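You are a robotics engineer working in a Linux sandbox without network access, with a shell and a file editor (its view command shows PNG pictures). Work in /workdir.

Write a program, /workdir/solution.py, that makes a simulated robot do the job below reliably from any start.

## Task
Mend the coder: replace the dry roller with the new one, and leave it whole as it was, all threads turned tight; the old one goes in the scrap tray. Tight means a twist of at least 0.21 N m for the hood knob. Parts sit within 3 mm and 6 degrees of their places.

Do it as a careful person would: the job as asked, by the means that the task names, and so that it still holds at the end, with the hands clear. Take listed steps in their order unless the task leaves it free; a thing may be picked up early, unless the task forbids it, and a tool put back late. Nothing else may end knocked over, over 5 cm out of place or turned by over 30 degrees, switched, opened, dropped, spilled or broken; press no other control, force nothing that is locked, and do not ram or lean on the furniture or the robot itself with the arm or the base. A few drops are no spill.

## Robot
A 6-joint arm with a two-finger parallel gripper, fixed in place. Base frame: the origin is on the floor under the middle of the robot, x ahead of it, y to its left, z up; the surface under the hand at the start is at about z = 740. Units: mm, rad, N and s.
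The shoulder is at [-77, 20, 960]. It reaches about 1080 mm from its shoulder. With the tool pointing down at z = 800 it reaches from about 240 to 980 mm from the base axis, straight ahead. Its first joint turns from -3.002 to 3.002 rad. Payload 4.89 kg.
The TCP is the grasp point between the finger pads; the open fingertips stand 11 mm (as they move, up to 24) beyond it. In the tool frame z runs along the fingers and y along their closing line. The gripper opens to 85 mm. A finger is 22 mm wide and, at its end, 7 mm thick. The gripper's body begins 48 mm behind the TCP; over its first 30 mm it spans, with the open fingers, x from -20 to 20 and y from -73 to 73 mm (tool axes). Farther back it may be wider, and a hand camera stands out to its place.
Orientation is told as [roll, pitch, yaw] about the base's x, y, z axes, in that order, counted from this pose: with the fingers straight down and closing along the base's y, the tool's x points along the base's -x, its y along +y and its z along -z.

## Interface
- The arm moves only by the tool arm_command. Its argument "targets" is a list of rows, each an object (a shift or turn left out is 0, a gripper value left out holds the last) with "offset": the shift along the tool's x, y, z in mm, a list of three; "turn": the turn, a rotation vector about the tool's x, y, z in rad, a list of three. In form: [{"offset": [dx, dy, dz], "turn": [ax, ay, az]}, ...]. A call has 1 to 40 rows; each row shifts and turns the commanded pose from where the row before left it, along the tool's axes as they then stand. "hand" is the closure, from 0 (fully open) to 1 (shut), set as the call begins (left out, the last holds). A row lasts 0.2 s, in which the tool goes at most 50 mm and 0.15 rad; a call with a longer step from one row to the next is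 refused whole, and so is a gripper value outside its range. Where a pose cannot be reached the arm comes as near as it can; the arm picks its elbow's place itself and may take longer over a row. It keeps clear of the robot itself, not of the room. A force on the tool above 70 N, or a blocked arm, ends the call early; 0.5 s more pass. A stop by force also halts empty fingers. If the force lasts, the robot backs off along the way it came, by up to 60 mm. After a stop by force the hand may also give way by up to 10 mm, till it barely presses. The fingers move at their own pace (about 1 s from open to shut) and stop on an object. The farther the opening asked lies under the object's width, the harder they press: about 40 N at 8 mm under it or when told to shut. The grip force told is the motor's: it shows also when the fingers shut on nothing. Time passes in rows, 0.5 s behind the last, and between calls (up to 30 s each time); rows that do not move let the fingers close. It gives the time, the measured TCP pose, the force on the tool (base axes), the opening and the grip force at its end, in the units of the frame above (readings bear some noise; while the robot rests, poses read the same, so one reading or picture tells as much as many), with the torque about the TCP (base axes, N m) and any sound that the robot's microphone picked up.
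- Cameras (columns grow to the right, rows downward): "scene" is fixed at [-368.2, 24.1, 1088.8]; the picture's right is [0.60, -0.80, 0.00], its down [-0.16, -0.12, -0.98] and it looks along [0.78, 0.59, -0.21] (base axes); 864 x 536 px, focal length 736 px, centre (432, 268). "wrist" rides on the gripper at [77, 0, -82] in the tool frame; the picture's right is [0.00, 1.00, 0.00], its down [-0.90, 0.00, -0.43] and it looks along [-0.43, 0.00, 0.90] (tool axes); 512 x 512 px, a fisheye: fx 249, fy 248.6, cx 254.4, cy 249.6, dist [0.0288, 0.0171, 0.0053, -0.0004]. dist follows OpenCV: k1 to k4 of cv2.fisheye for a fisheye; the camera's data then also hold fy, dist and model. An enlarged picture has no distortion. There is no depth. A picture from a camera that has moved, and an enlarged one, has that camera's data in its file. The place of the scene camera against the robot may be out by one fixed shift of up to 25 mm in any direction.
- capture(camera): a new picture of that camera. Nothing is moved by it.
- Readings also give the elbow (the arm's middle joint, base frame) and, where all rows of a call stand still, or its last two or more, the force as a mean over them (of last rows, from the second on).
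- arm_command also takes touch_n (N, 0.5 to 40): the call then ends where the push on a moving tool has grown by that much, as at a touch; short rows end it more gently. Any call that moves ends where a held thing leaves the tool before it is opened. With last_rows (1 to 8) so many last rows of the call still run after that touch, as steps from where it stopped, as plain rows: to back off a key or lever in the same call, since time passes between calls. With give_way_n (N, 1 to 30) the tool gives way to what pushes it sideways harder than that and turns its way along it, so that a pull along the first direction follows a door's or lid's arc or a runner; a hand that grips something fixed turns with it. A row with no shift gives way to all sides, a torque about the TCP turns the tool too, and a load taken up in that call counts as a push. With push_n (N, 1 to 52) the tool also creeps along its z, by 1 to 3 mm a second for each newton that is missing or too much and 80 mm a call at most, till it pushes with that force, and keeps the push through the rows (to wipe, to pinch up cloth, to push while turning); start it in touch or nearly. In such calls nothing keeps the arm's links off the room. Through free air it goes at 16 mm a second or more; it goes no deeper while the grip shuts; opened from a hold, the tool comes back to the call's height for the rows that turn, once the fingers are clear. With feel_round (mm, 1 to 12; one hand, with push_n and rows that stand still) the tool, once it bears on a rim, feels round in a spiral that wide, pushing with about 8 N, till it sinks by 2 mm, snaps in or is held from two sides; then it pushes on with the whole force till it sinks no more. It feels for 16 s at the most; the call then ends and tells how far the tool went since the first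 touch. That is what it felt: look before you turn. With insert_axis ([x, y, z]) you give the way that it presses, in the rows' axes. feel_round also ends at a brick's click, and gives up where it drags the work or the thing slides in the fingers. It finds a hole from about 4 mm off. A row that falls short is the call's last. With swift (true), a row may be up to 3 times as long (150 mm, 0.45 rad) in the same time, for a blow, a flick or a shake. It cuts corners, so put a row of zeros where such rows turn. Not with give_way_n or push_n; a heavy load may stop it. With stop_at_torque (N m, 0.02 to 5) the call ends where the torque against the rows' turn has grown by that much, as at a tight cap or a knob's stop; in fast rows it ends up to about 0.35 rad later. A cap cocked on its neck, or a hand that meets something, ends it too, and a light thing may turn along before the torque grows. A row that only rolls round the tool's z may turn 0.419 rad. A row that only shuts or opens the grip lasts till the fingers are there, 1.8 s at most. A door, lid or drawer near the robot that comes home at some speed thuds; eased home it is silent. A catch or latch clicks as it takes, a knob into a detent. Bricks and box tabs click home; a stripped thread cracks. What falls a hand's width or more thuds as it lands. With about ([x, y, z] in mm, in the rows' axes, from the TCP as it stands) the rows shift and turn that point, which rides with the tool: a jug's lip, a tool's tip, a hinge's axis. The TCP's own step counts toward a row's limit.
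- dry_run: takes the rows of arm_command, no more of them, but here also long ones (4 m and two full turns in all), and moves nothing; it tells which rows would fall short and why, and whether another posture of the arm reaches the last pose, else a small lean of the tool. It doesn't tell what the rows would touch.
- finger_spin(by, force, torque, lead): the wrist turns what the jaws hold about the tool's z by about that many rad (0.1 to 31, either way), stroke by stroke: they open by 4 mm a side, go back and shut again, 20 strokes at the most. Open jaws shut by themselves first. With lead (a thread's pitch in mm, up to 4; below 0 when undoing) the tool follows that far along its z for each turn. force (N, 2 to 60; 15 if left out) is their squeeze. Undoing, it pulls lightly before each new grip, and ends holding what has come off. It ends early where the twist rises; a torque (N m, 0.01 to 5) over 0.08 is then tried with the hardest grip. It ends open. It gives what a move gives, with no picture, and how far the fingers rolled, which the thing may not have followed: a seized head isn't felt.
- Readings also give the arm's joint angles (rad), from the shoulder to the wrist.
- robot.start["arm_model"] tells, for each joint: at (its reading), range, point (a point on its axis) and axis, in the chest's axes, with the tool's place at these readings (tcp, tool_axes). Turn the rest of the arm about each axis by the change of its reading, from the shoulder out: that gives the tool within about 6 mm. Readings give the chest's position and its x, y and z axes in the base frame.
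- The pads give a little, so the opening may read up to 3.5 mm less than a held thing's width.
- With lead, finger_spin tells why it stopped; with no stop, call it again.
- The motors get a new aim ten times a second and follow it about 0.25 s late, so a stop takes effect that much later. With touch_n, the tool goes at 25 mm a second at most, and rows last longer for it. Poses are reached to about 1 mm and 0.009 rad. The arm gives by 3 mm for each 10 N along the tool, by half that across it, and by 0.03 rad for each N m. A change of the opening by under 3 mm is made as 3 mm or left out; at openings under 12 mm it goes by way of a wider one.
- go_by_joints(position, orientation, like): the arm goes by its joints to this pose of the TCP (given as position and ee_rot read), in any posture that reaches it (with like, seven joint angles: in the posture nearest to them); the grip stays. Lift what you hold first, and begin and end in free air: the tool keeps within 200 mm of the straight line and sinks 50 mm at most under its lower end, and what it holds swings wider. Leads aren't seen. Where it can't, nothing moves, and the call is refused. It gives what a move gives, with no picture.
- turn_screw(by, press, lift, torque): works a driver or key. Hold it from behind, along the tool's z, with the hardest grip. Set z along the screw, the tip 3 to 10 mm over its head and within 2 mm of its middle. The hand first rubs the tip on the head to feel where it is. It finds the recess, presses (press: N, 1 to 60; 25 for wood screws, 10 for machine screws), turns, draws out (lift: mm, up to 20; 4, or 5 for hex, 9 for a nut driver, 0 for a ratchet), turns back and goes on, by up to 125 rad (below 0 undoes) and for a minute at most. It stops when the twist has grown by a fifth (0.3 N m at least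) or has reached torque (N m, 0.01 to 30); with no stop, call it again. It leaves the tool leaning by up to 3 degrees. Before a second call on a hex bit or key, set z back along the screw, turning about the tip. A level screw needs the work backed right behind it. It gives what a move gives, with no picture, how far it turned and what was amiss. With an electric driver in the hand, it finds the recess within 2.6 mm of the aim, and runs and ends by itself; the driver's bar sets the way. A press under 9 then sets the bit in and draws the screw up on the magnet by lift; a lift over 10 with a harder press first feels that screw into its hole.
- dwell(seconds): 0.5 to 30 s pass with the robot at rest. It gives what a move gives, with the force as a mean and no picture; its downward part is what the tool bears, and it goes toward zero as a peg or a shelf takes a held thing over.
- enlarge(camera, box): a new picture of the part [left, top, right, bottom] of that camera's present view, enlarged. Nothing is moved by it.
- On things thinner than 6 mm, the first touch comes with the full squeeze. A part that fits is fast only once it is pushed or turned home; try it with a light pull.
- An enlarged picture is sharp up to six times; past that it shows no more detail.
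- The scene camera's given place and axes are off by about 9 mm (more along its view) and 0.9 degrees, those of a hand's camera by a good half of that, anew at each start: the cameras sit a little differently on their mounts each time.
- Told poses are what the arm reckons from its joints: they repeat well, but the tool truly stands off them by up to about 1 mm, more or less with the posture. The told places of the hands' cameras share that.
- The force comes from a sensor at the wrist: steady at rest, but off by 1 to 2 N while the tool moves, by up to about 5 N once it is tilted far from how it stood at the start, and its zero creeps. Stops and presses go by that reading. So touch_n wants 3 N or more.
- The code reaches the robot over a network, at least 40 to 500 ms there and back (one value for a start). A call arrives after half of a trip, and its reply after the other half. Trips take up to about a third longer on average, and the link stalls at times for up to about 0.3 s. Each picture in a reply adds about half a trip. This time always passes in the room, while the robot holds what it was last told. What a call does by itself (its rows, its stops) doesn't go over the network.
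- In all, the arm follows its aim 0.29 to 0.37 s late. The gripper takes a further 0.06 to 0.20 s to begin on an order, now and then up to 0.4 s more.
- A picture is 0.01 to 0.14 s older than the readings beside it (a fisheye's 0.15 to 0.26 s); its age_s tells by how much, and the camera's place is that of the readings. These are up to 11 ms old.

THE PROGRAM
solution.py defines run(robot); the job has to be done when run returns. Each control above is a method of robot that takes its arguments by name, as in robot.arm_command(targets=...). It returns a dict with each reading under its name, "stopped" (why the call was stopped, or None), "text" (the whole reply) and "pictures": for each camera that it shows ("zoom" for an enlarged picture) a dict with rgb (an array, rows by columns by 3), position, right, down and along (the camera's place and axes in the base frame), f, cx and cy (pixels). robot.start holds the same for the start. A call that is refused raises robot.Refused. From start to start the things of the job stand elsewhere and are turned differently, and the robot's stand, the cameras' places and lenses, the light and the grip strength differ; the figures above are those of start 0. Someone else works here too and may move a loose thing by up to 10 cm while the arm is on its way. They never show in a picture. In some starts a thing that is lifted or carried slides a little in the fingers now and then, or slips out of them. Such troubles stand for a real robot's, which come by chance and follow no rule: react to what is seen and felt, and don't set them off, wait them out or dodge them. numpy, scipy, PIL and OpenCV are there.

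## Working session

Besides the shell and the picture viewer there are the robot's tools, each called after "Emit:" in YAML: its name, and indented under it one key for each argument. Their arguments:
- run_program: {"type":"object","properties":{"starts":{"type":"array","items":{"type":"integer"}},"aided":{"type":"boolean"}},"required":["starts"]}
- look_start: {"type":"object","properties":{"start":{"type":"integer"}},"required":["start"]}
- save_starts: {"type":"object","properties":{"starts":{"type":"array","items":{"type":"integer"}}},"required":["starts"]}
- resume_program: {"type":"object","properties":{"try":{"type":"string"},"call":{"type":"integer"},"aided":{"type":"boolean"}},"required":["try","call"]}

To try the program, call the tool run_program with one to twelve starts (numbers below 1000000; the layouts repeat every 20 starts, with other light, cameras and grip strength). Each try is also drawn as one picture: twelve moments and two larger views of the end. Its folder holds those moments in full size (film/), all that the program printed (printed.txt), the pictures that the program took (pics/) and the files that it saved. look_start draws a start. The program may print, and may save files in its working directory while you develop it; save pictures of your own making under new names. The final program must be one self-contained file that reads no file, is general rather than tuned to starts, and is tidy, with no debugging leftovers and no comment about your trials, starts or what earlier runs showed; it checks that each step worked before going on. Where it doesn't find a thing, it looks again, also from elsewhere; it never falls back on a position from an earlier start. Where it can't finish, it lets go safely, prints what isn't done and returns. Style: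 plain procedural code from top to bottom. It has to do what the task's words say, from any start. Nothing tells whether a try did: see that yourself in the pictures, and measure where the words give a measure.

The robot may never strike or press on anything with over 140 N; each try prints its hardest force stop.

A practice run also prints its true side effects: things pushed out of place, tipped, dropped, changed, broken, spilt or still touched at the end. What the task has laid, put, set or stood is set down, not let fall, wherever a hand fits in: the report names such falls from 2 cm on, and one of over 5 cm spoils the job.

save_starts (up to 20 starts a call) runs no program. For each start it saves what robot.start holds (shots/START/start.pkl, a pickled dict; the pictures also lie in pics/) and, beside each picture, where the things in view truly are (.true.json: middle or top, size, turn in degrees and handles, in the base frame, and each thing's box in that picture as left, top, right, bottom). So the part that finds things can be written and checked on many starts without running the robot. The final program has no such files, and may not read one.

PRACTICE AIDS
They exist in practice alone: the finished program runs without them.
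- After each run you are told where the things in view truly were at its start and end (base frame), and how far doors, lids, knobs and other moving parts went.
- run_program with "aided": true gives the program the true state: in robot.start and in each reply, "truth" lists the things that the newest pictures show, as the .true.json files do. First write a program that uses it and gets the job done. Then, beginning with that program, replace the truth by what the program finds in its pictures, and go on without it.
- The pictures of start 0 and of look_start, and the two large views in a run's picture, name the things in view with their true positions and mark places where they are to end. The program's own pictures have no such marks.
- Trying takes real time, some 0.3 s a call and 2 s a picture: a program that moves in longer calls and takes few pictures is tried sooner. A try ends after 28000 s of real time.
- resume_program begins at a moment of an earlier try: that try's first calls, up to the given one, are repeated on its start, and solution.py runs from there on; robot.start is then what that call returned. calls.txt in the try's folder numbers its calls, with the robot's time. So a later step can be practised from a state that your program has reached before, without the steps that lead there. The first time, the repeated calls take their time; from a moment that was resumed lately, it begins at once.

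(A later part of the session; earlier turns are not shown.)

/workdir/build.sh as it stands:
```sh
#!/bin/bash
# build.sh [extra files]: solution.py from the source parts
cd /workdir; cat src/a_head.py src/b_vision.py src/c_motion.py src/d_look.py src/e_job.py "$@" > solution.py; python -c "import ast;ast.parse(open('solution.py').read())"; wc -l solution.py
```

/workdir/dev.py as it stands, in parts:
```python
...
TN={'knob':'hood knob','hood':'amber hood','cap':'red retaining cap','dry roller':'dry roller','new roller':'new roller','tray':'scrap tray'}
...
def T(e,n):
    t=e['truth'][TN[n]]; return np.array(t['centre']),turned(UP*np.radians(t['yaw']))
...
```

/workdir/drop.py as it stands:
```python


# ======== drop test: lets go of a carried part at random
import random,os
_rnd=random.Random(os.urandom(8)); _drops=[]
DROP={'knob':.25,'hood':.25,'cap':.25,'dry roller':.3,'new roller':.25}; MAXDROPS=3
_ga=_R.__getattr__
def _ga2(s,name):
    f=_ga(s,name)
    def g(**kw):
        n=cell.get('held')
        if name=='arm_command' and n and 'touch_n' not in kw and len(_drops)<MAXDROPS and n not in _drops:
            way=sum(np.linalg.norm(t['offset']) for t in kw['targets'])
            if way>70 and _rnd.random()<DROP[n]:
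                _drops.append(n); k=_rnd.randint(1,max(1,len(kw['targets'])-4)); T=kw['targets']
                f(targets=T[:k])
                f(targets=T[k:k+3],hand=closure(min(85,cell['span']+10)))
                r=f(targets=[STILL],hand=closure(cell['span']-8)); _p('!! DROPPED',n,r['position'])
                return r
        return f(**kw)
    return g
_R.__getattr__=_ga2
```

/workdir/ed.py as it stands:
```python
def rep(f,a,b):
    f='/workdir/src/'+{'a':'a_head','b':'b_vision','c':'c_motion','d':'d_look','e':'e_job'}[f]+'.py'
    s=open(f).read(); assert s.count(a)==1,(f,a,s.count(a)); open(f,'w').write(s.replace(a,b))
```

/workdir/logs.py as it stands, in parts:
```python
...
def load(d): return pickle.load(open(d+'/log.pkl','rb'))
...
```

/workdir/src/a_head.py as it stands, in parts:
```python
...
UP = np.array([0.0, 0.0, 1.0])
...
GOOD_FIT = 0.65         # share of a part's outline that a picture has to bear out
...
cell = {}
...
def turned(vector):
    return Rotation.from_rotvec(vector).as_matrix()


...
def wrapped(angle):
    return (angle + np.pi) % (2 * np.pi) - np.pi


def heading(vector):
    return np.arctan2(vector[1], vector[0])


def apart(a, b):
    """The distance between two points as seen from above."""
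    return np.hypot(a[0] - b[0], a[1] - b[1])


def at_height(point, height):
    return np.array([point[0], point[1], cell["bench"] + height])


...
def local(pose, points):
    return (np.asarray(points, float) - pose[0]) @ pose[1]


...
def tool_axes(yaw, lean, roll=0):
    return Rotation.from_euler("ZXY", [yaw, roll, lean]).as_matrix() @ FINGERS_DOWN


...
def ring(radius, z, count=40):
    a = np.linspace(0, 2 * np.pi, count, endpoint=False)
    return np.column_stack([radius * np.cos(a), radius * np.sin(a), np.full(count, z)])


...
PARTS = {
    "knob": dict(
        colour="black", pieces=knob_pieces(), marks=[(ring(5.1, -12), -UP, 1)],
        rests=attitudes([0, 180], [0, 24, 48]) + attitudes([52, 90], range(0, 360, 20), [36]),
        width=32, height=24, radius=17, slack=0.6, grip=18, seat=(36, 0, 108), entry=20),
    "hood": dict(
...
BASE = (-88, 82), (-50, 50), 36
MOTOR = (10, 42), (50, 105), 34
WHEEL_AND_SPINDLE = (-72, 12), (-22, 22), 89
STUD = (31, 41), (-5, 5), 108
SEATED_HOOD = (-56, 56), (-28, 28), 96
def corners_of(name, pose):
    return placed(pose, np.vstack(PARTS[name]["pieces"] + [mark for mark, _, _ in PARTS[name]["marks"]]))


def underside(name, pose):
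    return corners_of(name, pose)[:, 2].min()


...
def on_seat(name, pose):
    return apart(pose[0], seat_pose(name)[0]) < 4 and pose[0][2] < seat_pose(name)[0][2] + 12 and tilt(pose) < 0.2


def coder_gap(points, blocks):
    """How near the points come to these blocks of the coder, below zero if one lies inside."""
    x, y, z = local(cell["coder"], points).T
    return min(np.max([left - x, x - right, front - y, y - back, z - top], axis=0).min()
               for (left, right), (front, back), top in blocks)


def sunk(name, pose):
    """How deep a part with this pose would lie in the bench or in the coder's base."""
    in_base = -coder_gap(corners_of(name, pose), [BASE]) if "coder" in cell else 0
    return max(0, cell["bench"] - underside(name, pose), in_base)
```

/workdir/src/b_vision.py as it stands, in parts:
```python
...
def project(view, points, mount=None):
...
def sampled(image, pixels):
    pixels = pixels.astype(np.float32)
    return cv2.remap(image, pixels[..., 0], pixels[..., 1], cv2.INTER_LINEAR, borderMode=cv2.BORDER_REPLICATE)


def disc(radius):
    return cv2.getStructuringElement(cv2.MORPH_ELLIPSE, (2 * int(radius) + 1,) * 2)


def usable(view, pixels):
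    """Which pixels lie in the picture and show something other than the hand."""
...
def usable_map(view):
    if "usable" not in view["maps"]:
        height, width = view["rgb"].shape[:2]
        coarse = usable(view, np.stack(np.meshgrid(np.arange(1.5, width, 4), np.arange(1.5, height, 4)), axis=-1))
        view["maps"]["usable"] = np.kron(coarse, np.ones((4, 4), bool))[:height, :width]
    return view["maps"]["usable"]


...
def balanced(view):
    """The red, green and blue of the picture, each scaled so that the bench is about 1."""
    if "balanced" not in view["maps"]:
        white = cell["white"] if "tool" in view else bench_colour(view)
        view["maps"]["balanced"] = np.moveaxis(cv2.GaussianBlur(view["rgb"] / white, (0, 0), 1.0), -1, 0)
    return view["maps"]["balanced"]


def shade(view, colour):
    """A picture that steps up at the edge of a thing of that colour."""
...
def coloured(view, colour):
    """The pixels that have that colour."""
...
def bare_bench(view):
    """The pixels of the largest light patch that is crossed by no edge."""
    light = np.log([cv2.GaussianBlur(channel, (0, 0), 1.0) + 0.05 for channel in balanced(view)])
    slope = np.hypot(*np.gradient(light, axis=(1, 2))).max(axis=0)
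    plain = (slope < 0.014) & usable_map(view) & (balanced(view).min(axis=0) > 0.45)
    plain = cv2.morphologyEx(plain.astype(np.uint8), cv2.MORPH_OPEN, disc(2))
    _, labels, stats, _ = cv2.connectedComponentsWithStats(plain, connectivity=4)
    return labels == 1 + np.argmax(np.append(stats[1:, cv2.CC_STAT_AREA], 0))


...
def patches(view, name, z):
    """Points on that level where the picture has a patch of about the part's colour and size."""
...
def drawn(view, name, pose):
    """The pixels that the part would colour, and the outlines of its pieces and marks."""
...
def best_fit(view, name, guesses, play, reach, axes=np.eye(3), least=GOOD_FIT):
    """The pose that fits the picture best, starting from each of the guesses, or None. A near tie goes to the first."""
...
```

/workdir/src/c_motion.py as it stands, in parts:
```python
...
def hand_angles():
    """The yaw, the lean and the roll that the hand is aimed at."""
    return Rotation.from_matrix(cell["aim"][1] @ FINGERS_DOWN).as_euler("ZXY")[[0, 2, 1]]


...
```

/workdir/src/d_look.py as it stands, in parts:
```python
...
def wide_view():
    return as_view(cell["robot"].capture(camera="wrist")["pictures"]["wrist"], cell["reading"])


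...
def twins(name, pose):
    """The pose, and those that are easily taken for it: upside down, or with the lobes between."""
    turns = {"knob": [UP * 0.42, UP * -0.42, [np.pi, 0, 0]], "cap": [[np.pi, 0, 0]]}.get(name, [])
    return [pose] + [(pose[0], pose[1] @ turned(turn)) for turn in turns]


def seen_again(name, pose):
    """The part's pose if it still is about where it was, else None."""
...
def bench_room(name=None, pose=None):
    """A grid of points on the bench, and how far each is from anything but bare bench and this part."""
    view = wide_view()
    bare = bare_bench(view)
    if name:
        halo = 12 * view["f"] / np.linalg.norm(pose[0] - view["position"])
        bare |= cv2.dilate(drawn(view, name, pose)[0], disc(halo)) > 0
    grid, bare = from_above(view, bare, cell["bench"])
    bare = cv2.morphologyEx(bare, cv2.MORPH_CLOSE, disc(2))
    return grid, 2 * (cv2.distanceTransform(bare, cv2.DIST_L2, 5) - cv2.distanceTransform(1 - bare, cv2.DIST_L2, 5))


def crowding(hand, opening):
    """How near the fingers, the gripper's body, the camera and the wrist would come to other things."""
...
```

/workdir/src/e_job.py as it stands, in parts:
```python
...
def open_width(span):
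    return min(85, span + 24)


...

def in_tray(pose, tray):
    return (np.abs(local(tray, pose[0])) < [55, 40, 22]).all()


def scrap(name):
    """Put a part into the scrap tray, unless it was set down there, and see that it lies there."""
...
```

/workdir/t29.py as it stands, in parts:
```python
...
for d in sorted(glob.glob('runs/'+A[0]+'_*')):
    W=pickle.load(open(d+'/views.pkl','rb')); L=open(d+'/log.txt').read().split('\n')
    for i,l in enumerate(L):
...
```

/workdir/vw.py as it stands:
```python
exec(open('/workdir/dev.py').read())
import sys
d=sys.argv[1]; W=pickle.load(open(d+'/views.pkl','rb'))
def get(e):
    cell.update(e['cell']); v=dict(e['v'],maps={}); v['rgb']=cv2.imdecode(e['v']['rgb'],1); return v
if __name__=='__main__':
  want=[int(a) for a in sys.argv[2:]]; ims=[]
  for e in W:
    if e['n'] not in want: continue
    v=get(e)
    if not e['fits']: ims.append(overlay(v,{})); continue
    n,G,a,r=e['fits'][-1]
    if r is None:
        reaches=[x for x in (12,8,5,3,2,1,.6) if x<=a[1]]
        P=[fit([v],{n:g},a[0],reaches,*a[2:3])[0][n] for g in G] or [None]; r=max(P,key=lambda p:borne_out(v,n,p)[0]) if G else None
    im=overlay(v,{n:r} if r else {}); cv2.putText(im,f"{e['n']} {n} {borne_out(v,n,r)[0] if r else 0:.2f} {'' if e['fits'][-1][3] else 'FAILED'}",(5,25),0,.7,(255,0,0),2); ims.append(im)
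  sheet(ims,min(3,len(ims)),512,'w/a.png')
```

View /workdir/w/a.png

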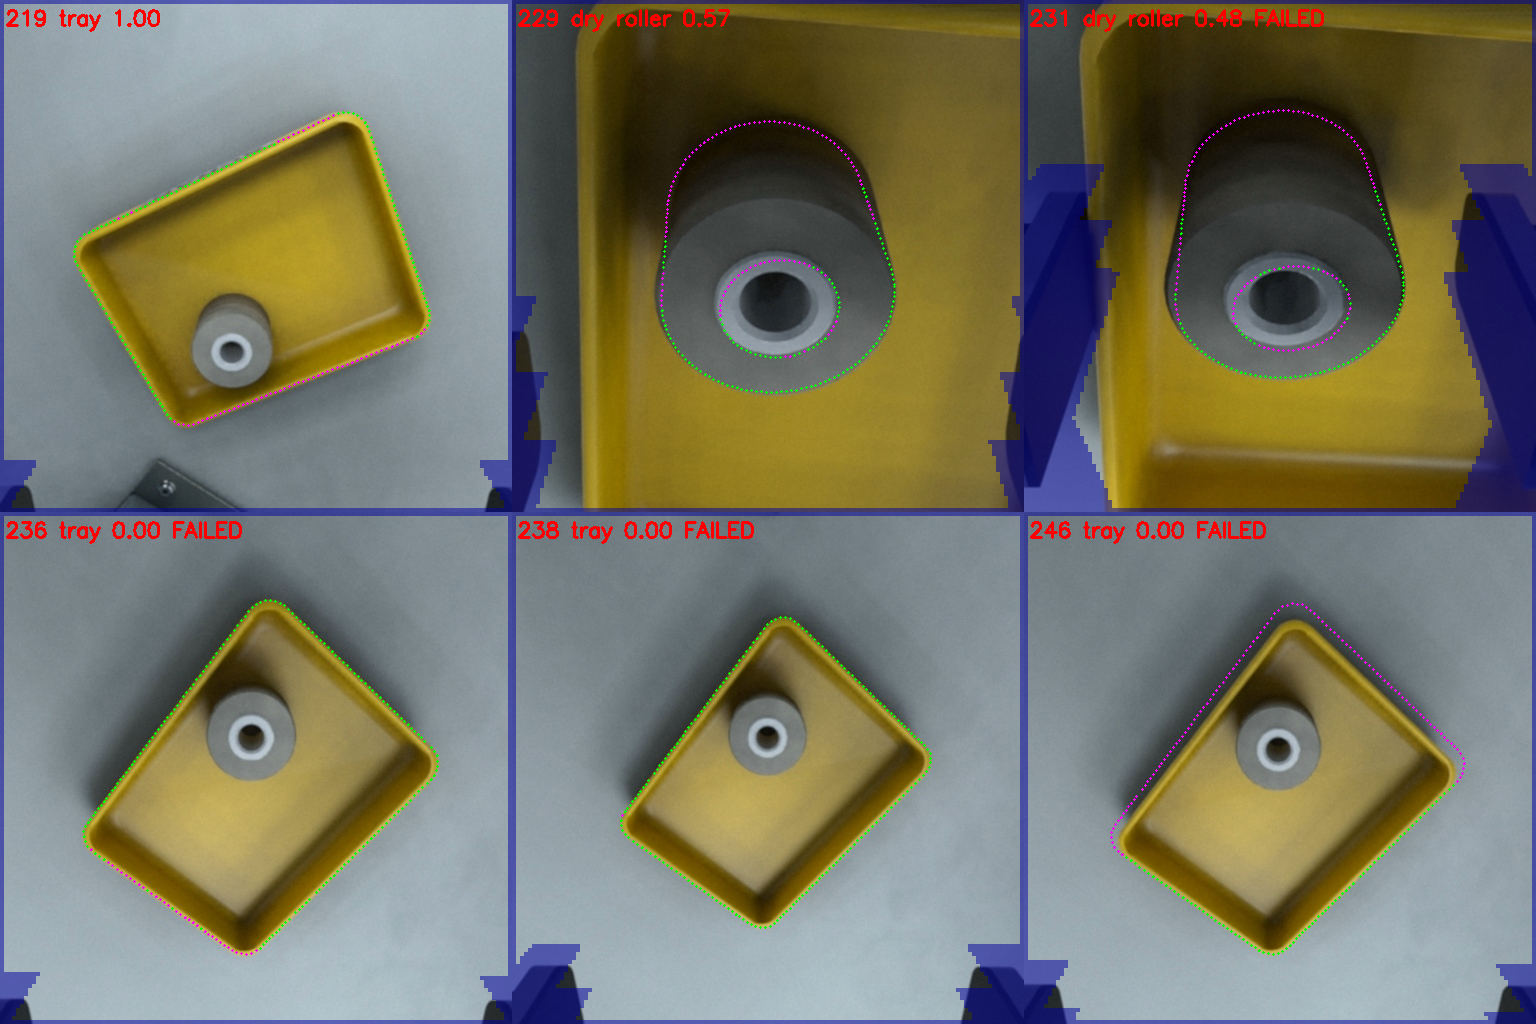

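```bash
cd /workdir && cat > t30.py <<'EOF'
import sys,glob; sys.argv=['','runs/020_start13']
exec(open('vw.py').read().split("if __name__")[0])
R={}
for d in sorted(glob.glob('runs/02[2-47-9]_*')):
    for e in pickle.load(open(d+'/views.pkl','rb')):
        if not e['fits'] or not e['cell'].get('coder'): continue
        n=e['fits'][-1][0]
        t=[t for t in e['truth'] or [] if t['name']==TN[n] and 'centre' in t]
        if not t or t[0]['tilt']>3: continue
        t=t[0]; c=np.array(t['centre'])
        G=e['fits'][-1][1]
        if not G or np.linalg.norm(G[0][0]-c)>8: continue
        v=get(e); p=c,turned(UP*np.radians(t['yaw']))
        ins=(drawn(v,n,p)[0]>0)&usable_map(v)
        if ins.sum()<200: continue
        r,g,b=[x[ins] for x in balanced(v)]; w,y=(r-g)/(r+.05),(g-b)/(r+.05)
        alt=((w<0.4)&(y>0.3)&(y>1.3*w)).mean()
        R.setdefault(n,[]).append([coloured(v,PARTS[n]['colour'])[ins].mean(),np.median(w),np.median(y),np.median(r),alt])
for n,a in R.items(): print(n,len(a)); print(np.percentile(a,[0,2,10,50,90,100],axis=0).T.round(2))
EOF
time python t30.py
```

```text
knob 538
[[ 0.19  0.51  0.87  0.91  0.96  1.  ]
 [-0.08 -0.04 -0.03 -0.    0.02  0.04]
 [-0.04 -0.03 -0.02 -0.01  0.    0.02]
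 [ 0.11  0.17  0.19  0.24  0.34  0.52]
 [ 0.    0.    0.    0.    0.    0.  ]]
hood 647
[[0.59 0.8  0.88 0.96 0.98 0.99]
 [0.19 0.31 0.35 0.39 0.4  0.43]
 [0.12 0.16 0.22 0.3  0.33 0.37]
 [0.55 0.61 0.65 0.76 0.89 1.11]
 [0.   0.   0.   0.   0.01 0.08]]
cap 577
[[ 0.37  0.41  0.88  0.94  0.97  1.  ]
 [ 0.29  0.34  0.57  0.69  0.74  0.79]
 [-0.01 -0.01 -0.    0.    0.    0.01]
 [ 0.4   0.44  0.53  0.82  1.08  1.31]
 [ 0.    0.    0.    0.    0.    0.03]]
tray 171
[[0.22 0.25 0.26 0.87 0.95 0.98]
 [0.17 0.18 0.18 0.21 0.22 0.22]
 [0.36 0.36 0.37 0.55 0.59 0.61]
 [0.76 0.83 0.91 1.04 1.19 1.42]
 [0.78 0.82 0.84 0.96 1.   1.  ]]
dry roller 316
[[0.39 0.62 0.69 0.84 0.94 0.99]
 [0.02 0.03 0.04 0.04 0.05 0.06]
 [0.05 0.06 0.06 0.07 0.07 0.08]
 [0.37 0.43 0.51 0.68 0.86 1.05]
 [0.   0.   0.   0.05 0.21 0.27]]
new roller 351
[[ 0.62  0.81  0.88  0.95  0.99  1.  ]
 [-0.05 -0.04 -0.02 -0.    0.02  0.04]
 [-0.05 -0.04 -0.02 -0.01 -0.    0.  ]
 [ 0.13  0.14  0.16  0.21  0.3   0.42]
 [ 0.    0.    0.    0.    0.    0.13]]
real	0m46.995s
user	0m44.141s
sys	0m2.758s
```

```bash
cd /workdir && cat > e14.py <<'EOF'
from ed import rep
rep('a','''SEATED_HOOD = (-56, 56), (-28, 28), 96
''','''SEATED_HOOD = (-56, 56), (-28, 28), 96
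# The same about the tray's middle.
TRAY_WALLS = [((-65, -59), (-50, 50), 15), ((59, 65), (-50, 50), 15), ((-65, 65), (-50, -44), 15), ((-65, 65), (44, 50), 15)]
''')
rep('a','''def coder_gap(points, blocks):
    """How near the points come to these blocks of the coder, below zero if one lies inside."""
    x, y, z = local(cell["coder"], points).T
''','''def gap(points, frame, blocks):
    """How near the points come to these blocks, below zero if one lies inside."""
    x, y, z = local(frame, points).T
''')
rep('a','''    """How deep a part with this pose would lie in the bench or in the coder's base."""
    in_base = -coder_gap(corners_of(name, pose), [BASE]) if "coder" in cell else 0
    return max(0, cell["bench"] - underside(name, pose), in_base)
''','''    """How deep a part with this pose would lie in the bench or in the coder."""
    points = np.vstack([corners_of(name, pose), pose[0]])
    in_coder = -gap(points, cell["coder"], [BASE, MOTOR]) if "coder" in cell else 0
    return max(0, cell["bench"] - points[:, 2].min(), in_coder)
''')
rep('b','''sunk(name, pose) < 15''','''sunk(name, pose) < 12''')
rep('b','''(warm < 0.27) & (yellow > 0.4)''','''(warm < 0.35) & (yellow > 0.27) & (yellow > 1.3 * warm)''')
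rep('b','''    light = np.log([cv2.GaussianBlur(channel''','''    light = np.log([cv2.GaussianBlur(channel''')
rep('c','''def rows_to(position, angles, longest=45, widest=0.14):
    """Rows along a straight line, turning the way that keeps the last joint off its ends."""
    (start, axes), start_angles = cell["aim"], hand_angles()
    turn = np.append(angles, 0)[:3] - start_angles
    sweep = wrapped(heading(position - cell["pivot"]) - heading(start - cell["pivot"]))
    wrist = cell["reading"]["joint angles"][6] + sweep
    turn[0] = wrist - wrapped(wrist - turn[0])
''','''def wrist_angle(position, yaw):
    """About what the last joint would read with the hand there, if it could turn without end."""
    sweep = wrapped(heading(position - cell["pivot"]) - heading(cell["aim"][0] - cell["pivot"]))
    return cell["reading"]["joint angles"][6] + sweep - (yaw - hand_angles()[0])


def strain(position, yaw):
    """A cost that rises as the last joint nears an end of its range."""
    return 10 * max(0, abs(wrapped(wrist_angle(position, yaw))) - 2.6)


def rows_to(position, angles, longest=45, widest=0.14):
    """Rows along a straight line, turning the way that keeps the last joint within its range."""
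    (start, axes), start_angles = cell["aim"], hand_angles()
    turn, wrist = np.append(angles, 0)[:3] - start_angles, wrist_angle(position, angles[0])
    turn[0] += wrist - wrapped(wrist)
''')
rep('c','''        cell["aim"] = start + way * ((here[0] - start) @ way), axes
        return True
    if reply["stopped"] or np.linalg.norm(here[0] - position) > 8 or np.linalg.norm(twist) > 0.06:
''','''        cell["aim"] = start + way * ((here[0] - start) @ way), axes if np.linalg.norm(twist) < 0.03 else here[1]
        return True
    miss = np.linalg.norm(here[0] - position) - 0.02 * np.linalg.norm(position - start)
    if reply["stopped"] or miss > 8 or np.linalg.norm(twist) > 0.06:
''')
rep('d','''def seen_again(name, pose):
    """The part's pose if it still is about where it was, else None."""
''','''def seen_again(name, pose, least=GOOD_FIT):
    """The part's pose if it still is about where it was, else None. On its seat, less of it has to show."""
''')
rep('d','''    for play, least in ((level, 0.75), (loose, 0.75), (level, 0.5)):
        found = best_fit(view, name, twins(name, pose), play, 5, least=least)
''','''    for play, share in ((level, 0.75), (loose, 0.75), (level, 0.4 if on_seat(name, pose) else least)):
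        found = best_fit(view, name, twins(name, pose), play, 5, least=share)
''')
rep('d','''def sighted(name):
''','''def spots_of(name):
    """Where the part may lie, the nearest to its last place first.

    Left out are the leaflet's drawings, which have no bare bench round them, and the dry roller,
    which can pass for the new one in the shade.
    """
    view, spots = wide_view(), []
    bare = bare_bench(view).astype(np.uint8)
    for spot in patches(view, name, cell["bench"] + 0.7 * PARTS[name]["height"]):
        around = project(view, at_height(spot, 0) + ring(PARTS[name]["radius"] + 35, 0))
        drawing = local(cell["coder"], spot)[1] > 90 and sampled(bare, around[None]).mean() < 0.25
        if not drawing and (name != "new roller" or apart(spot, cell["seen"]["dry roller"][0]) > 20):
            spots.append(spot)
    return sorted(spots, key=lambda spot: apart(spot, cell["seen"].get(name, cell["coder"])[0]))


def sighted(name):
''')
rep('d','''    near, reach = (last or cell["coder"])[0], 4 + part["radius"] / 7
    spots = sorted(patches(wide_view(), name, cell["bench"] + 0.7 * part["height"]), key=lambda spot: apart(spot, near))
    views = []
''','''    spots, views, reach = spots_of(name), [], 4 + part["radius"] / 7
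''')
rep('d','''    gap = coder_gap(points, [BASE, MOTOR, WHEEL_AND_SPINDLE, STUD] + [SEATED_HOOD] * int(hooded))
    return crowded + np.clip(8 - gap, 0, 20) ** 2 / 8
''','''    nearest = gap(points, cell["coder"], [BASE, MOTOR, WHEEL_AND_SPINDLE, STUD] + [SEATED_HOOD] * int(hooded))
    if "tray" in cell["seen"]:
        nearest = min(nearest, gap(points, cell["seen"]["tray"], TRAY_WALLS))
    return crowded + np.clip(8 - nearest, 0, 20) ** 2 / 8
''')
rep('e','''def open_width(span):
    return min(85, span + 24)
''','''def open_width(span):
    """The opening that goes round something so wide. Every third attempt leaves less air, for tight places."""
    return min(85, span + (14 if cell["attempt"] % 3 == 2 else 24))
''')
rep('e','''        cost += 0.05 * abs(wrapped(yaw - cell["facing"])) + 2 * abs(lean) + 2 * abs(roll)
''','''        cost += strain(point, yaw) + 0.05 * abs(wrapped(yaw - cell["facing"])) + 2 * abs(lean) + 2 * abs(roll)
''')
rep('e','''        found = seen_again(name, pose)
        cell["seen"][name] = found or pose
''','''        found = seen_again(name, pose, 0.45)
        cell["seen"][name] = found or pose
''')
rep('e','''        options.append((crowding((rest, tool_axes(*angles)), open_width(cell["span"])) + 0.1 * abs(turn), angles, rest))
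''','''        crowded = crowding((rest, tool_axes(*angles)), open_width(cell["span"]))
        options.append((crowded + strain(rest, angles[0]) + 0.1 * abs(turn), angles, rest))
''')
rep('e','''    """Put a part into the scrap tray, unless it was set down there, and see that it lies there."""
''','''    """Set a part down in the scrap tray, and see that it lies there. One that fell in is set down again if it can be."""
''')
rep('e','''        if in_tray(pose, tray) and name in cell["set down"]:
''','''        if in_tray(pose, tray) and (name in cell["set down"] or cell["attempt"] > 6):
''')
EOF
python e14.py && ./build.sh && cat > t31.py <<'EOF'
# spots_of on logged wide views: how many true parts are dropped as drawings, how many drawings are kept
import sys,glob; sys.argv=['','runs/020_start13']
exec(open('vw.py').read().split("if __name__")[0]); exec(open('src/c_motion.py').read()); exec(open('src/d_look.py').read())
import re
A=[];B=[]
for d in sorted(glob.glob('runs/027_start5[189]')+glob.glob('runs/025_start44')+glob.glob('runs/027_start5[037]')):
    L=open(d+'/log.txt').read().split('\n'); ns=[int(L[i-1].split()[0]) for i,l in enumerate(L) if l.startswith('   patches')]
    for e in pickle.load(open(d+'/views.pkl','rb')):
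        if e['n'] not in ns[:60] or not e['cell'].get('coder'): continue
        v=get(e); bare=bare_bench(v).astype(np.uint8)
        for name in ('knob','cap','hood','dry roller','new roller','tray'):
            t=[np.array(t['centre']) for t in e['truth'] if t['name']!='leaflet' and 'centre' in t]
            for spot in patches(v,name,cell['bench']+.7*PARTS[name]['height']):
                l=local(cell['coder'],spot)
                if l[1]<=90: continue
                s=sampled(bare,project(v,at_height(spot,0)+ring(PARTS[name]['radius']+35,0))[None]).mean()
                if any(apart(spot,x)<15 for x in t): A.append(s)
                elif s>=.25: B.append((d[5:],e['n'],name,l[:2].round().tolist(),round(s,2)))
                else: B.append(None)
print('true',np.round(A,2)); print(len(B),'false; kept:',sum(b is not None for b in B))
for b in [b for b in B if b][:60]: print(b)
EOF
python t31.py
```

```text
1224 solution.py
true [0.92 0.88 1.   1.   0.78 0.78 0.8  0.8  1.   1.   0.   0.  ]
2071 false; kept: 436
('025_start44', 91, 'hood', [183.0, 163.0], np.float64(0.32))
('025_start44', 91, 'dry roller', [256.0, 130.0], np.float64(0.55))
('025_start44', 95, 'new roller', [183.0, 147.0], np.float64(0.32))
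('025_start44', 95, 'new roller', [193.0, 149.0], np.float64(0.32))
('025_start44', 95, 'new roller', [149.0, 154.0], np.float64(0.28))
('025_start44', 126, 'hood', [181.0, 164.0], np.float64(0.35))
('025_start44', 126, 'tray', [176.0, 193.0], np.float64(0.3))
('025_start44', 126, 'tray', [178.0, 203.0], np.float64(0.25))
('025_start44', 130, 'dry roller', [-396.0, 289.0], np.float64(0.3))
('025_start44', 136, 'knob', [531.0, 388.0], np.float64(0.28))
('025_start44', 136, 'knob', [630.0, 213.0], np.float64(0.48))
('025_start44', 136, 'dry roller', [259.0, 178.0], np.float64(0.32))
('025_start44', 136, 'dry roller', [259.0, 193.0], np.float64(0.32))
('025_start44', 136, 'new roller', [625.0, 208.0], np.float64(0.5))
('025_start44', 173, 'hood', [179.0, 165.0], np.float64(0.32))
('025_start44', 173, 'dry roller', [119.0, 129.0], np.float64(0.38))
('025_start44', 173, 'dry roller', [253.0, 124.0], np.float64(0.45))
('025_start44', 177, 'dry roller', [254.0, 124.0], np.float64(0.57))
('025_start44', 177, 'dry roller', [268.0, 212.0], np.float64(0.28))
('025_start44', 208, 'knob', [205.0, 156.0], np.float64(0.25))
('025_start44', 208, 'hood', [180.0, 166.0], np.float64(0.32))
('025_start44', 208, 'dry roller', [112.0, 131.0], np.float64(0.32))
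('025_start44', 208, 'new roller', [149.0, 157.0], np.float64(0.25))
('025_start44', 208, 'new roller', [239.0, 151.0], np.float64(0.32))
('025_start44', 208, 'tray', [174.0, 202.0], np.float64(0.25))
('025_start44', 212, 'knob', [249.0, 155.0], np.float64(0.4))
('025_start44', 212, 'dry roller', [-395.0, 288.0], np.float64(0.3))
('025_start44', 212, 'dry roller', [258.0, 136.0], np.float64(0.52))
('025_start44', 212, 'dry roller', [262.0, 142.0], np.float64(0.55))
('025_start44', 212, 'new roller', [149.0, 154.0], np.float64(0.25))
('025_start44', 212, 'new roller', [247.0, 151.0], np.float64(0.42))
('025_start44', 218, 'knob', [637.0, 201.0], np.float64(0.42))
('025_start44', 218, 'knob', [634.0, 90.0], np.float64(0.42))
('025_start44', 218, 'dry roller', [136.0, 128.0], np.float64(0.42))
('025_start44', 218, 'dry roller', [259.0, 197.0], np.float64(0.28))
('025_start44', 218, 'new roller', [632.0, 196.0], np.float64(0.45))
('025_start44', 218, 'new roller', [630.0, 90.0], np.float64(0.48))
('025_start44', 223, 'knob', [-274.0, 233.0], np.float64(0.48))
('025_start44', 223, 'hood', [-113.0, 130.0], np.float64(0.25))
('025_start44', 228, 'hood', [181.0, 165.0], np.float64(0.35))
('025_start44', 228, 'hood', [183.0, 171.0], np.float64(0.3))
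('025_start44', 228, 'dry roller', [176.0, 124.0], np.float64(0.45))
('025_start44', 228, 'dry roller', [207.0, 124.0], np.float64(0.45))
('025_start44', 228, 'dry roller', [257.0, 142.0], np.float64(0.5))
('025_start44', 228, 'tray', [-281.0, 96.0], np.float64(0.68))
('025_start44', 236, 'knob', [628.0, 109.0], np.float64(0.48))
('025_start44', 236, 'knob', [633.0, 213.0], np.float64(0.45))
('025_start44', 236, 'new roller', [623.0, 109.0], np.float64(0.52))
('025_start44', 236, 'new roller', [627.0, 207.0], np.float64(0.48))
('025_start44', 245, 'dry roller', [115.0, 126.0], np.float64(0.28))
('027_start50', 48, 'dry roller', [132.0, 115.0], np.float64(0.48))
('027_start50', 48, 'dry roller', [143.0, 145.0], np.float64(0.45))
('027_start50', 91, 'dry roller', [-109.0, 158.0], np.float64(0.42))
('027_start50', 91, 'dry roller', [-136.0, 169.0], np.float64(0.38))
('027_start50', 91, 'dry roller', [172.0, 175.0], np.float64(0.3))
('027_start50', 91, 'new roller', [127.0, 152.0], np.float64(0.25))
('027_start50', 203, 'dry roller', [141.0, 131.0], np.float64(0.38))
('027_start50', 203, 'dry roller', [-444.0, 183.0], np.float64(0.4))
('027_start50', 244, 'knob', [128.0, 145.0], np.float64(0.3))
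('027_start50', 244, 'dry roller', [-132.0, 169.0], np.float64(0.28))
```

```bash
cd /workdir && sed -i 's/if any(apart(spot,x)<15 for x in t): A.append(s)/if any(apart(spot,x)<15 for x in t): A.append(s); s<.5 and print(d,e["n"],name,l.round(),project(v,spot).round())/; s/^for b in .*$/B=[b for b in B if b]; print([(th,sum(b[4]>=th for b in B)) for th in (.25,.3,.35,.4,.45,.5)])/' t31.py && python t31.py
```

```text
runs/027_start59 287 dry roller [-282.   95.   22.] [481. 268.]
runs/027_start59 327 dry roller [-285.   91.   22.] [ 55. 242.]
true [0.92 0.88 1.   1.   0.78 0.78 0.8  0.8  1.   1.   0.   0.  ]
2071 false; kept: 436
[(0.25, np.int64(436)), (0.3, np.int64(368)), (0.35, np.int64(275)), (0.4, np.int64(193)), (0.45, np.int64(145)), (0.5, np.int64(95))]
```

```bash
cd /workdir && cat > e15.py <<'EOF'
from ed import rep
s=open('src/d_look.py').read()
a=s.index('def spots_of(name):'); b=s.index('def sighted(name):')
rep('d',s[a:b],'''def on_leaflet(view, name, spot):
    """Whether a patch is a drawing: behind the coder, not in the tray and with little bare bench round it."""
    if local(cell["coder"], spot)[1] < 90 or ("tray" in cell["seen"] and in_tray(spot, cell["seen"]["tray"])):
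        return False
    around = project(view, at_height(spot, 0) + ring(PARTS[name]["radius"] + 35, 0))
    return sampled(bare_bench(view).astype(np.uint8), around[None]).sum() <= 0.4 * usable(view, around).sum()


def spots_of(name):
    """Where the part may lie, the nearest to its last place first. In the shade the dry roller can pass for the new."""
    view = wide_view()
    spots = [spot for spot in patches(view, name, cell["bench"] + 0.7 * PARTS[name]["height"])
             if not on_leaflet(view, name, spot)]
    if name == "new roller":
        spots = [spot for spot in spots if apart(spot, cell["seen"]["dry roller"][0]) > 20]
    return sorted(spots, key=lambda spot: apart(spot, cell["seen"].get(name, cell["coder"])[0]))


''')
rep('e','''def in_tray(pose, tray):
    return (np.abs(local(tray, pose[0])) < [55, 40, 22]).all()


''','')
rep('e','in_tray(pose, tray) and','in_tray(pose[0], tray) and')
rep('a','''def gap(points''','''def in_tray(point, tray):
    return (np.abs(local(tray, point)) < [55, 40, 22]).all()


def gap(points''')
rep('b','''    light = np.log([cv2.GaussianBlur(channel, (0, 0), 1.0) + 0.05 for channel in balanced(view)])
    slope = np.hypot(*np.gradient(light, axis=(1, 2))).max(axis=0)
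    plain = (slope < 0.014) & usable_map(view) & (balanced(view).min(axis=0) > 0.45)
    plain = cv2.morphologyEx(plain.astype(np.uint8), cv2.MORPH_OPEN, disc(2))
    _, labels, stats, _ = cv2.connectedComponentsWithStats(plain, connectivity=4)
    return labels == 1 + np.argmax(np.append(stats[1:, cv2.CC_STAT_AREA], 0))
''','''    if "bare" not in view["maps"]:
        light = np.log([cv2.GaussianBlur(channel, (0, 0), 1.0) + 0.05 for channel in balanced(view)])
        slope = np.hypot(*np.gradient(light, axis=(1, 2))).max(axis=0)
        plain = (slope < 0.014) & usable_map(view) & (balanced(view).min(axis=0) > 0.45)
        plain = cv2.morphologyEx(plain.astype(np.uint8), cv2.MORPH_OPEN, disc(2))
        _, labels, stats, _ = cv2.connectedComponentsWithStats(plain, connectivity=4)
        view["maps"]["bare"] = labels == 1 + np.argmax(np.append(stats[1:, cv2.CC_STAT_AREA], 0))
    return view["maps"]["bare"]
''')
rep('d','''        bare |= cv2.dilate(drawn(view, name, pose)[0], disc(halo)) > 0
''','''        bare = bare | (cv2.dilate(drawn(view, name, pose)[0], disc(halo)) > 0)
''')
EOF
python e15.py && ./build.sh; for s in 53 55 57 59 61; do echo == $s; grep -B7 "^!! take .*does not lie\|^!! choose_grip\|^!! seating_pose" runs/027_start$s/log.txt | sed "s/truth.*//" | grep -v "dry_run\|capture\|enlarge\|arm_command\|^seat\|^--" | cut -c1-150 | head -24; done
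```

```text
1228 solution.py
== 53
   fit 254 cap 2 from [632.4 183.5 906.7][22.8 90.  -0. ] -> [632.5 183.4 906.7][22.9 90.   0. ] 0.91 0.3s
   hold True [-0.1  0.4 19.4] lean -72.8
!! seating_pose the cap needs a new grip
take cap [504.2 109.4 750.7][143.8  90.2  -0.1]
   choose_grip -> [-0.63,-0.55,-0.00]
   fit 275 cap 2 from [504.2 109.4 750.7][143.8  90.2  -0.1] -> [505.5 108.4 750.8][-36.8  89.8   0.1] 1.00 0.2s
!! take the cap does not lie as it did
   fit 294 cap 2 from [501.3 110.3 907.1][-36.5  89.8   0.1] -> [502.3 109.1 907.7][-36.5  89.7   0.1] 0.98 0.1s
   hold True [ 0.2  0.9 18.1] lean 72.5
!! seating_pose the cap needs a new grip
== 55
   fit 243 new roller 1 from [ 703.4 -361.2  752.8][90.4 91.9 -0. ] -> None  0.1s
   fit 243 new roller 1 from [ 703.4 -361.2  752.8][90.4 91.9 -0. ] -> [ 708.1 -360.6  752.8][90.1 91.9 -0. ] 0.55 0.1s
   fit 245 new roller 1 from [ 708.1 -360.6  752.8][90.1 91.9 -0. ] -> None  0.2s
   fit 245 new roller 1 from [ 708.1 -360.6  752.8][90.1 91.9 -0. ] -> None  0.1s
   fit 245 new roller 1 from [ 708.1 -360.6  752.8][90.1 91.9 -0. ] -> None  0.1s
!! take the new roller does not lie as it did
   fit 314 cap 2 from [ 538.5 -390.1  908.4][166.  90.  -0.] -> [ 537.2 -388.9  909.4][166.1  90.1   0. ] 0.85 0.3s
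   hold True [ 0.5  0.1 18.5] lean 58.7
!! seating_pose the cap needs a new grip
== 57
   fit 299 new roller 1 from [587.5 794.5 910.5][ 2.2  0.1 -0. ] -> [588.5 794.2 911.4][2.2 0.2 0.2] 0.92 0.3s
   hold True [ 0.3 -0.2 15.8] lean -31.3
!! seating_pose the new roller needs a new grip
   fit 394 hood 1 from [305.7 585.5 923.9][-162.7  179.8  -52.4] -> [305.  584.  924.8][ 130.2  179.8 -119.4] 0.90 0.3s
   hold True [ 0.5 -0.2 20.9] lean 148.5
!! seating_pose the hood needs a new grip
   fit 434 hood 1 from [379.3 565.4 928.9][-141.2   89.7    0.1] -> [379.  565.1 928.6][-141.4   89.5   -0. ] 0.92 0.1s
   hold True [ 0.8 -0.1 45.3] lean 57.9
!! seating_pose the hood needs a new grip
   fit 517 knob 4 from [261.7 607.1 909.2][-20.1  92.7  22.4] -> [261.8 607.5 910.3][-21.5  92.7  21.6] 0.83 0.5s
   hold True [-0.4 -0.8 17.2] lean 61.0
!! seating_pose the knob needs a new grip
   fit 547 knob 4 from [278.5 609.3 906.8][-6.4 53.8 12.7] -> [280.1 610.2 908.3][-6.3 53.9 12.7] 0.95 0.2s
   hold True [ 0.9 -0.6 16.8] lean 54.0
!! seating_pose the knob needs a new grip
== 59
   choose_grip -> [-2.34,0,-0.00]
   fit 241 hood 1 from [ 449.2 -415.3  770.5][-134.   -0.   -0.] -> None  0.3s
   fit 241 hood 1 from [ 449.2 -415.3  770.5][-134.   -0.   -0.] -> None  0.2s
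   fit 241 hood 1 from [ 449.2 -415.3  770.5][-134.   -0.   -0.] -> None  0.2s
!! take the hood does not lie as it did
   fit 313 hood 1 from [ 318.3 -400.2  923.9][-78.9  90.2 -89.6] -> [ 317.9 -400.8  922.5][-78.9  90.2 -90.2] 0.96 0.3s
   hold True [ 0.2  0.5 21.7] lean 58.8
!! seating_pose the hood needs a new grip
   fit 353 hood 1 from [ 407.9 -384.5  929.4][-75.6  90.1  -0. ] -> [ 406.9 -384.8  928.6][-75.5  89.3   0.1] 0.90 0.3s
   hold True [ 0.1  0.7 46.5] lean 58.2
!! seating_pose the hood needs a new grip
   fit 427 knob 4 from [ 285.6 -506.4  909.6][158.2  89.9  50.6] -> None  0.6s
   fit 427 knob 13 from [ 285.6 -506.4  909.6][158.2  89.9  50.6] -> [ 284.5 -505.1  899.9][173.   97.   58.4] 0.83 1.0s
   hold True [ 6.6  0.9 25.6] lean 66.0
!! seating_pose the knob needs a new grip
   fit 478 knob 4 from [ 269.5 -532.6  907.3][-137.    53.5   23. ] -> [ 268.6 -532.7  906.6][-138.6   53.5   23. ] 0.98 0.3s
   hold True [ 1.3  0.5 19.1] lean 53.3
!! seating_pose the knob needs a new grip
   choose_grip -> [0.91,0.30,-0.00]
   fit 517 knob 4 from [ 482.5 -592.9  755.1][-127.9   56.7   39.5] -> None  0.6s
   fit 517 knob 4 from [ 482.5 -592.9  755.1][-127.9   56.7   39.5] -> None  0.4s
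   fit 517 knob 4 from [ 482.5 -592.9  755.1][-127.9   56.7   39.5] -> None  0.6s
!! take the knob does not lie as it did
!! choose_grip the knob is out of reach
== 61
   fit 283 hood 1 from [460.5 242.8 923.6][173.4  89.9  89.9] -> [459.5 241.5 925. ][173.6  90.   89.3] 0.92 0.6s
   hold True [-0.   0.7 18.5] lean 59.3
!! seating_pose the hood needs a new grip
   fit 323 hood 1 from [448.4 195.8 928.3][ 37.5  90.  179.8] -> [448.3 196.4 928.3][ 37.6  90.2 179.9] 0.92 0.3s
   hold True [ 0.1 -0.3 45.4] lean 58.9
!! seating_pose the hood needs a new grip
   choose_grip -> [0.79,0,-0.00]
   fit 388 knob 4 from [601.  157.6 746.5][-172.2    3.6    5.1] -> None  0.6s
   fit 388 knob 4 from [601.  157.6 746.5][-172.2    3.6    5.1] -> [601.7 158.9 751.5][-102.2  179.  -115.6] 0.75 0.6s
!! take the knob does not lie as it did
   fit 407 knob 4 from [600.2 159.5 910.6][-114.5  179.  -127.9] -> [598.8 158.2 912.6][-105.6  179.7 -119. ] 0.97 0.8s
   hold True [-0.4  0.6 14.9] lean 147.9
!! seating_pose the knob needs a new grip
   fit 435 knob 4 from [565.  236.  907.7][ 107.2   91.8 -140.4] -> [564.4 235.8 907.6][ 106.    91.8 -140.8] 1.00 0.6s
   hold True [-0.7 -0.2 19. ] lean 75.0
!! seating_pose the knob needs a new grip
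```

```bash
cd /workdir && ./build.sh harness.py drop.py
```

```text
1313 solution.py
```

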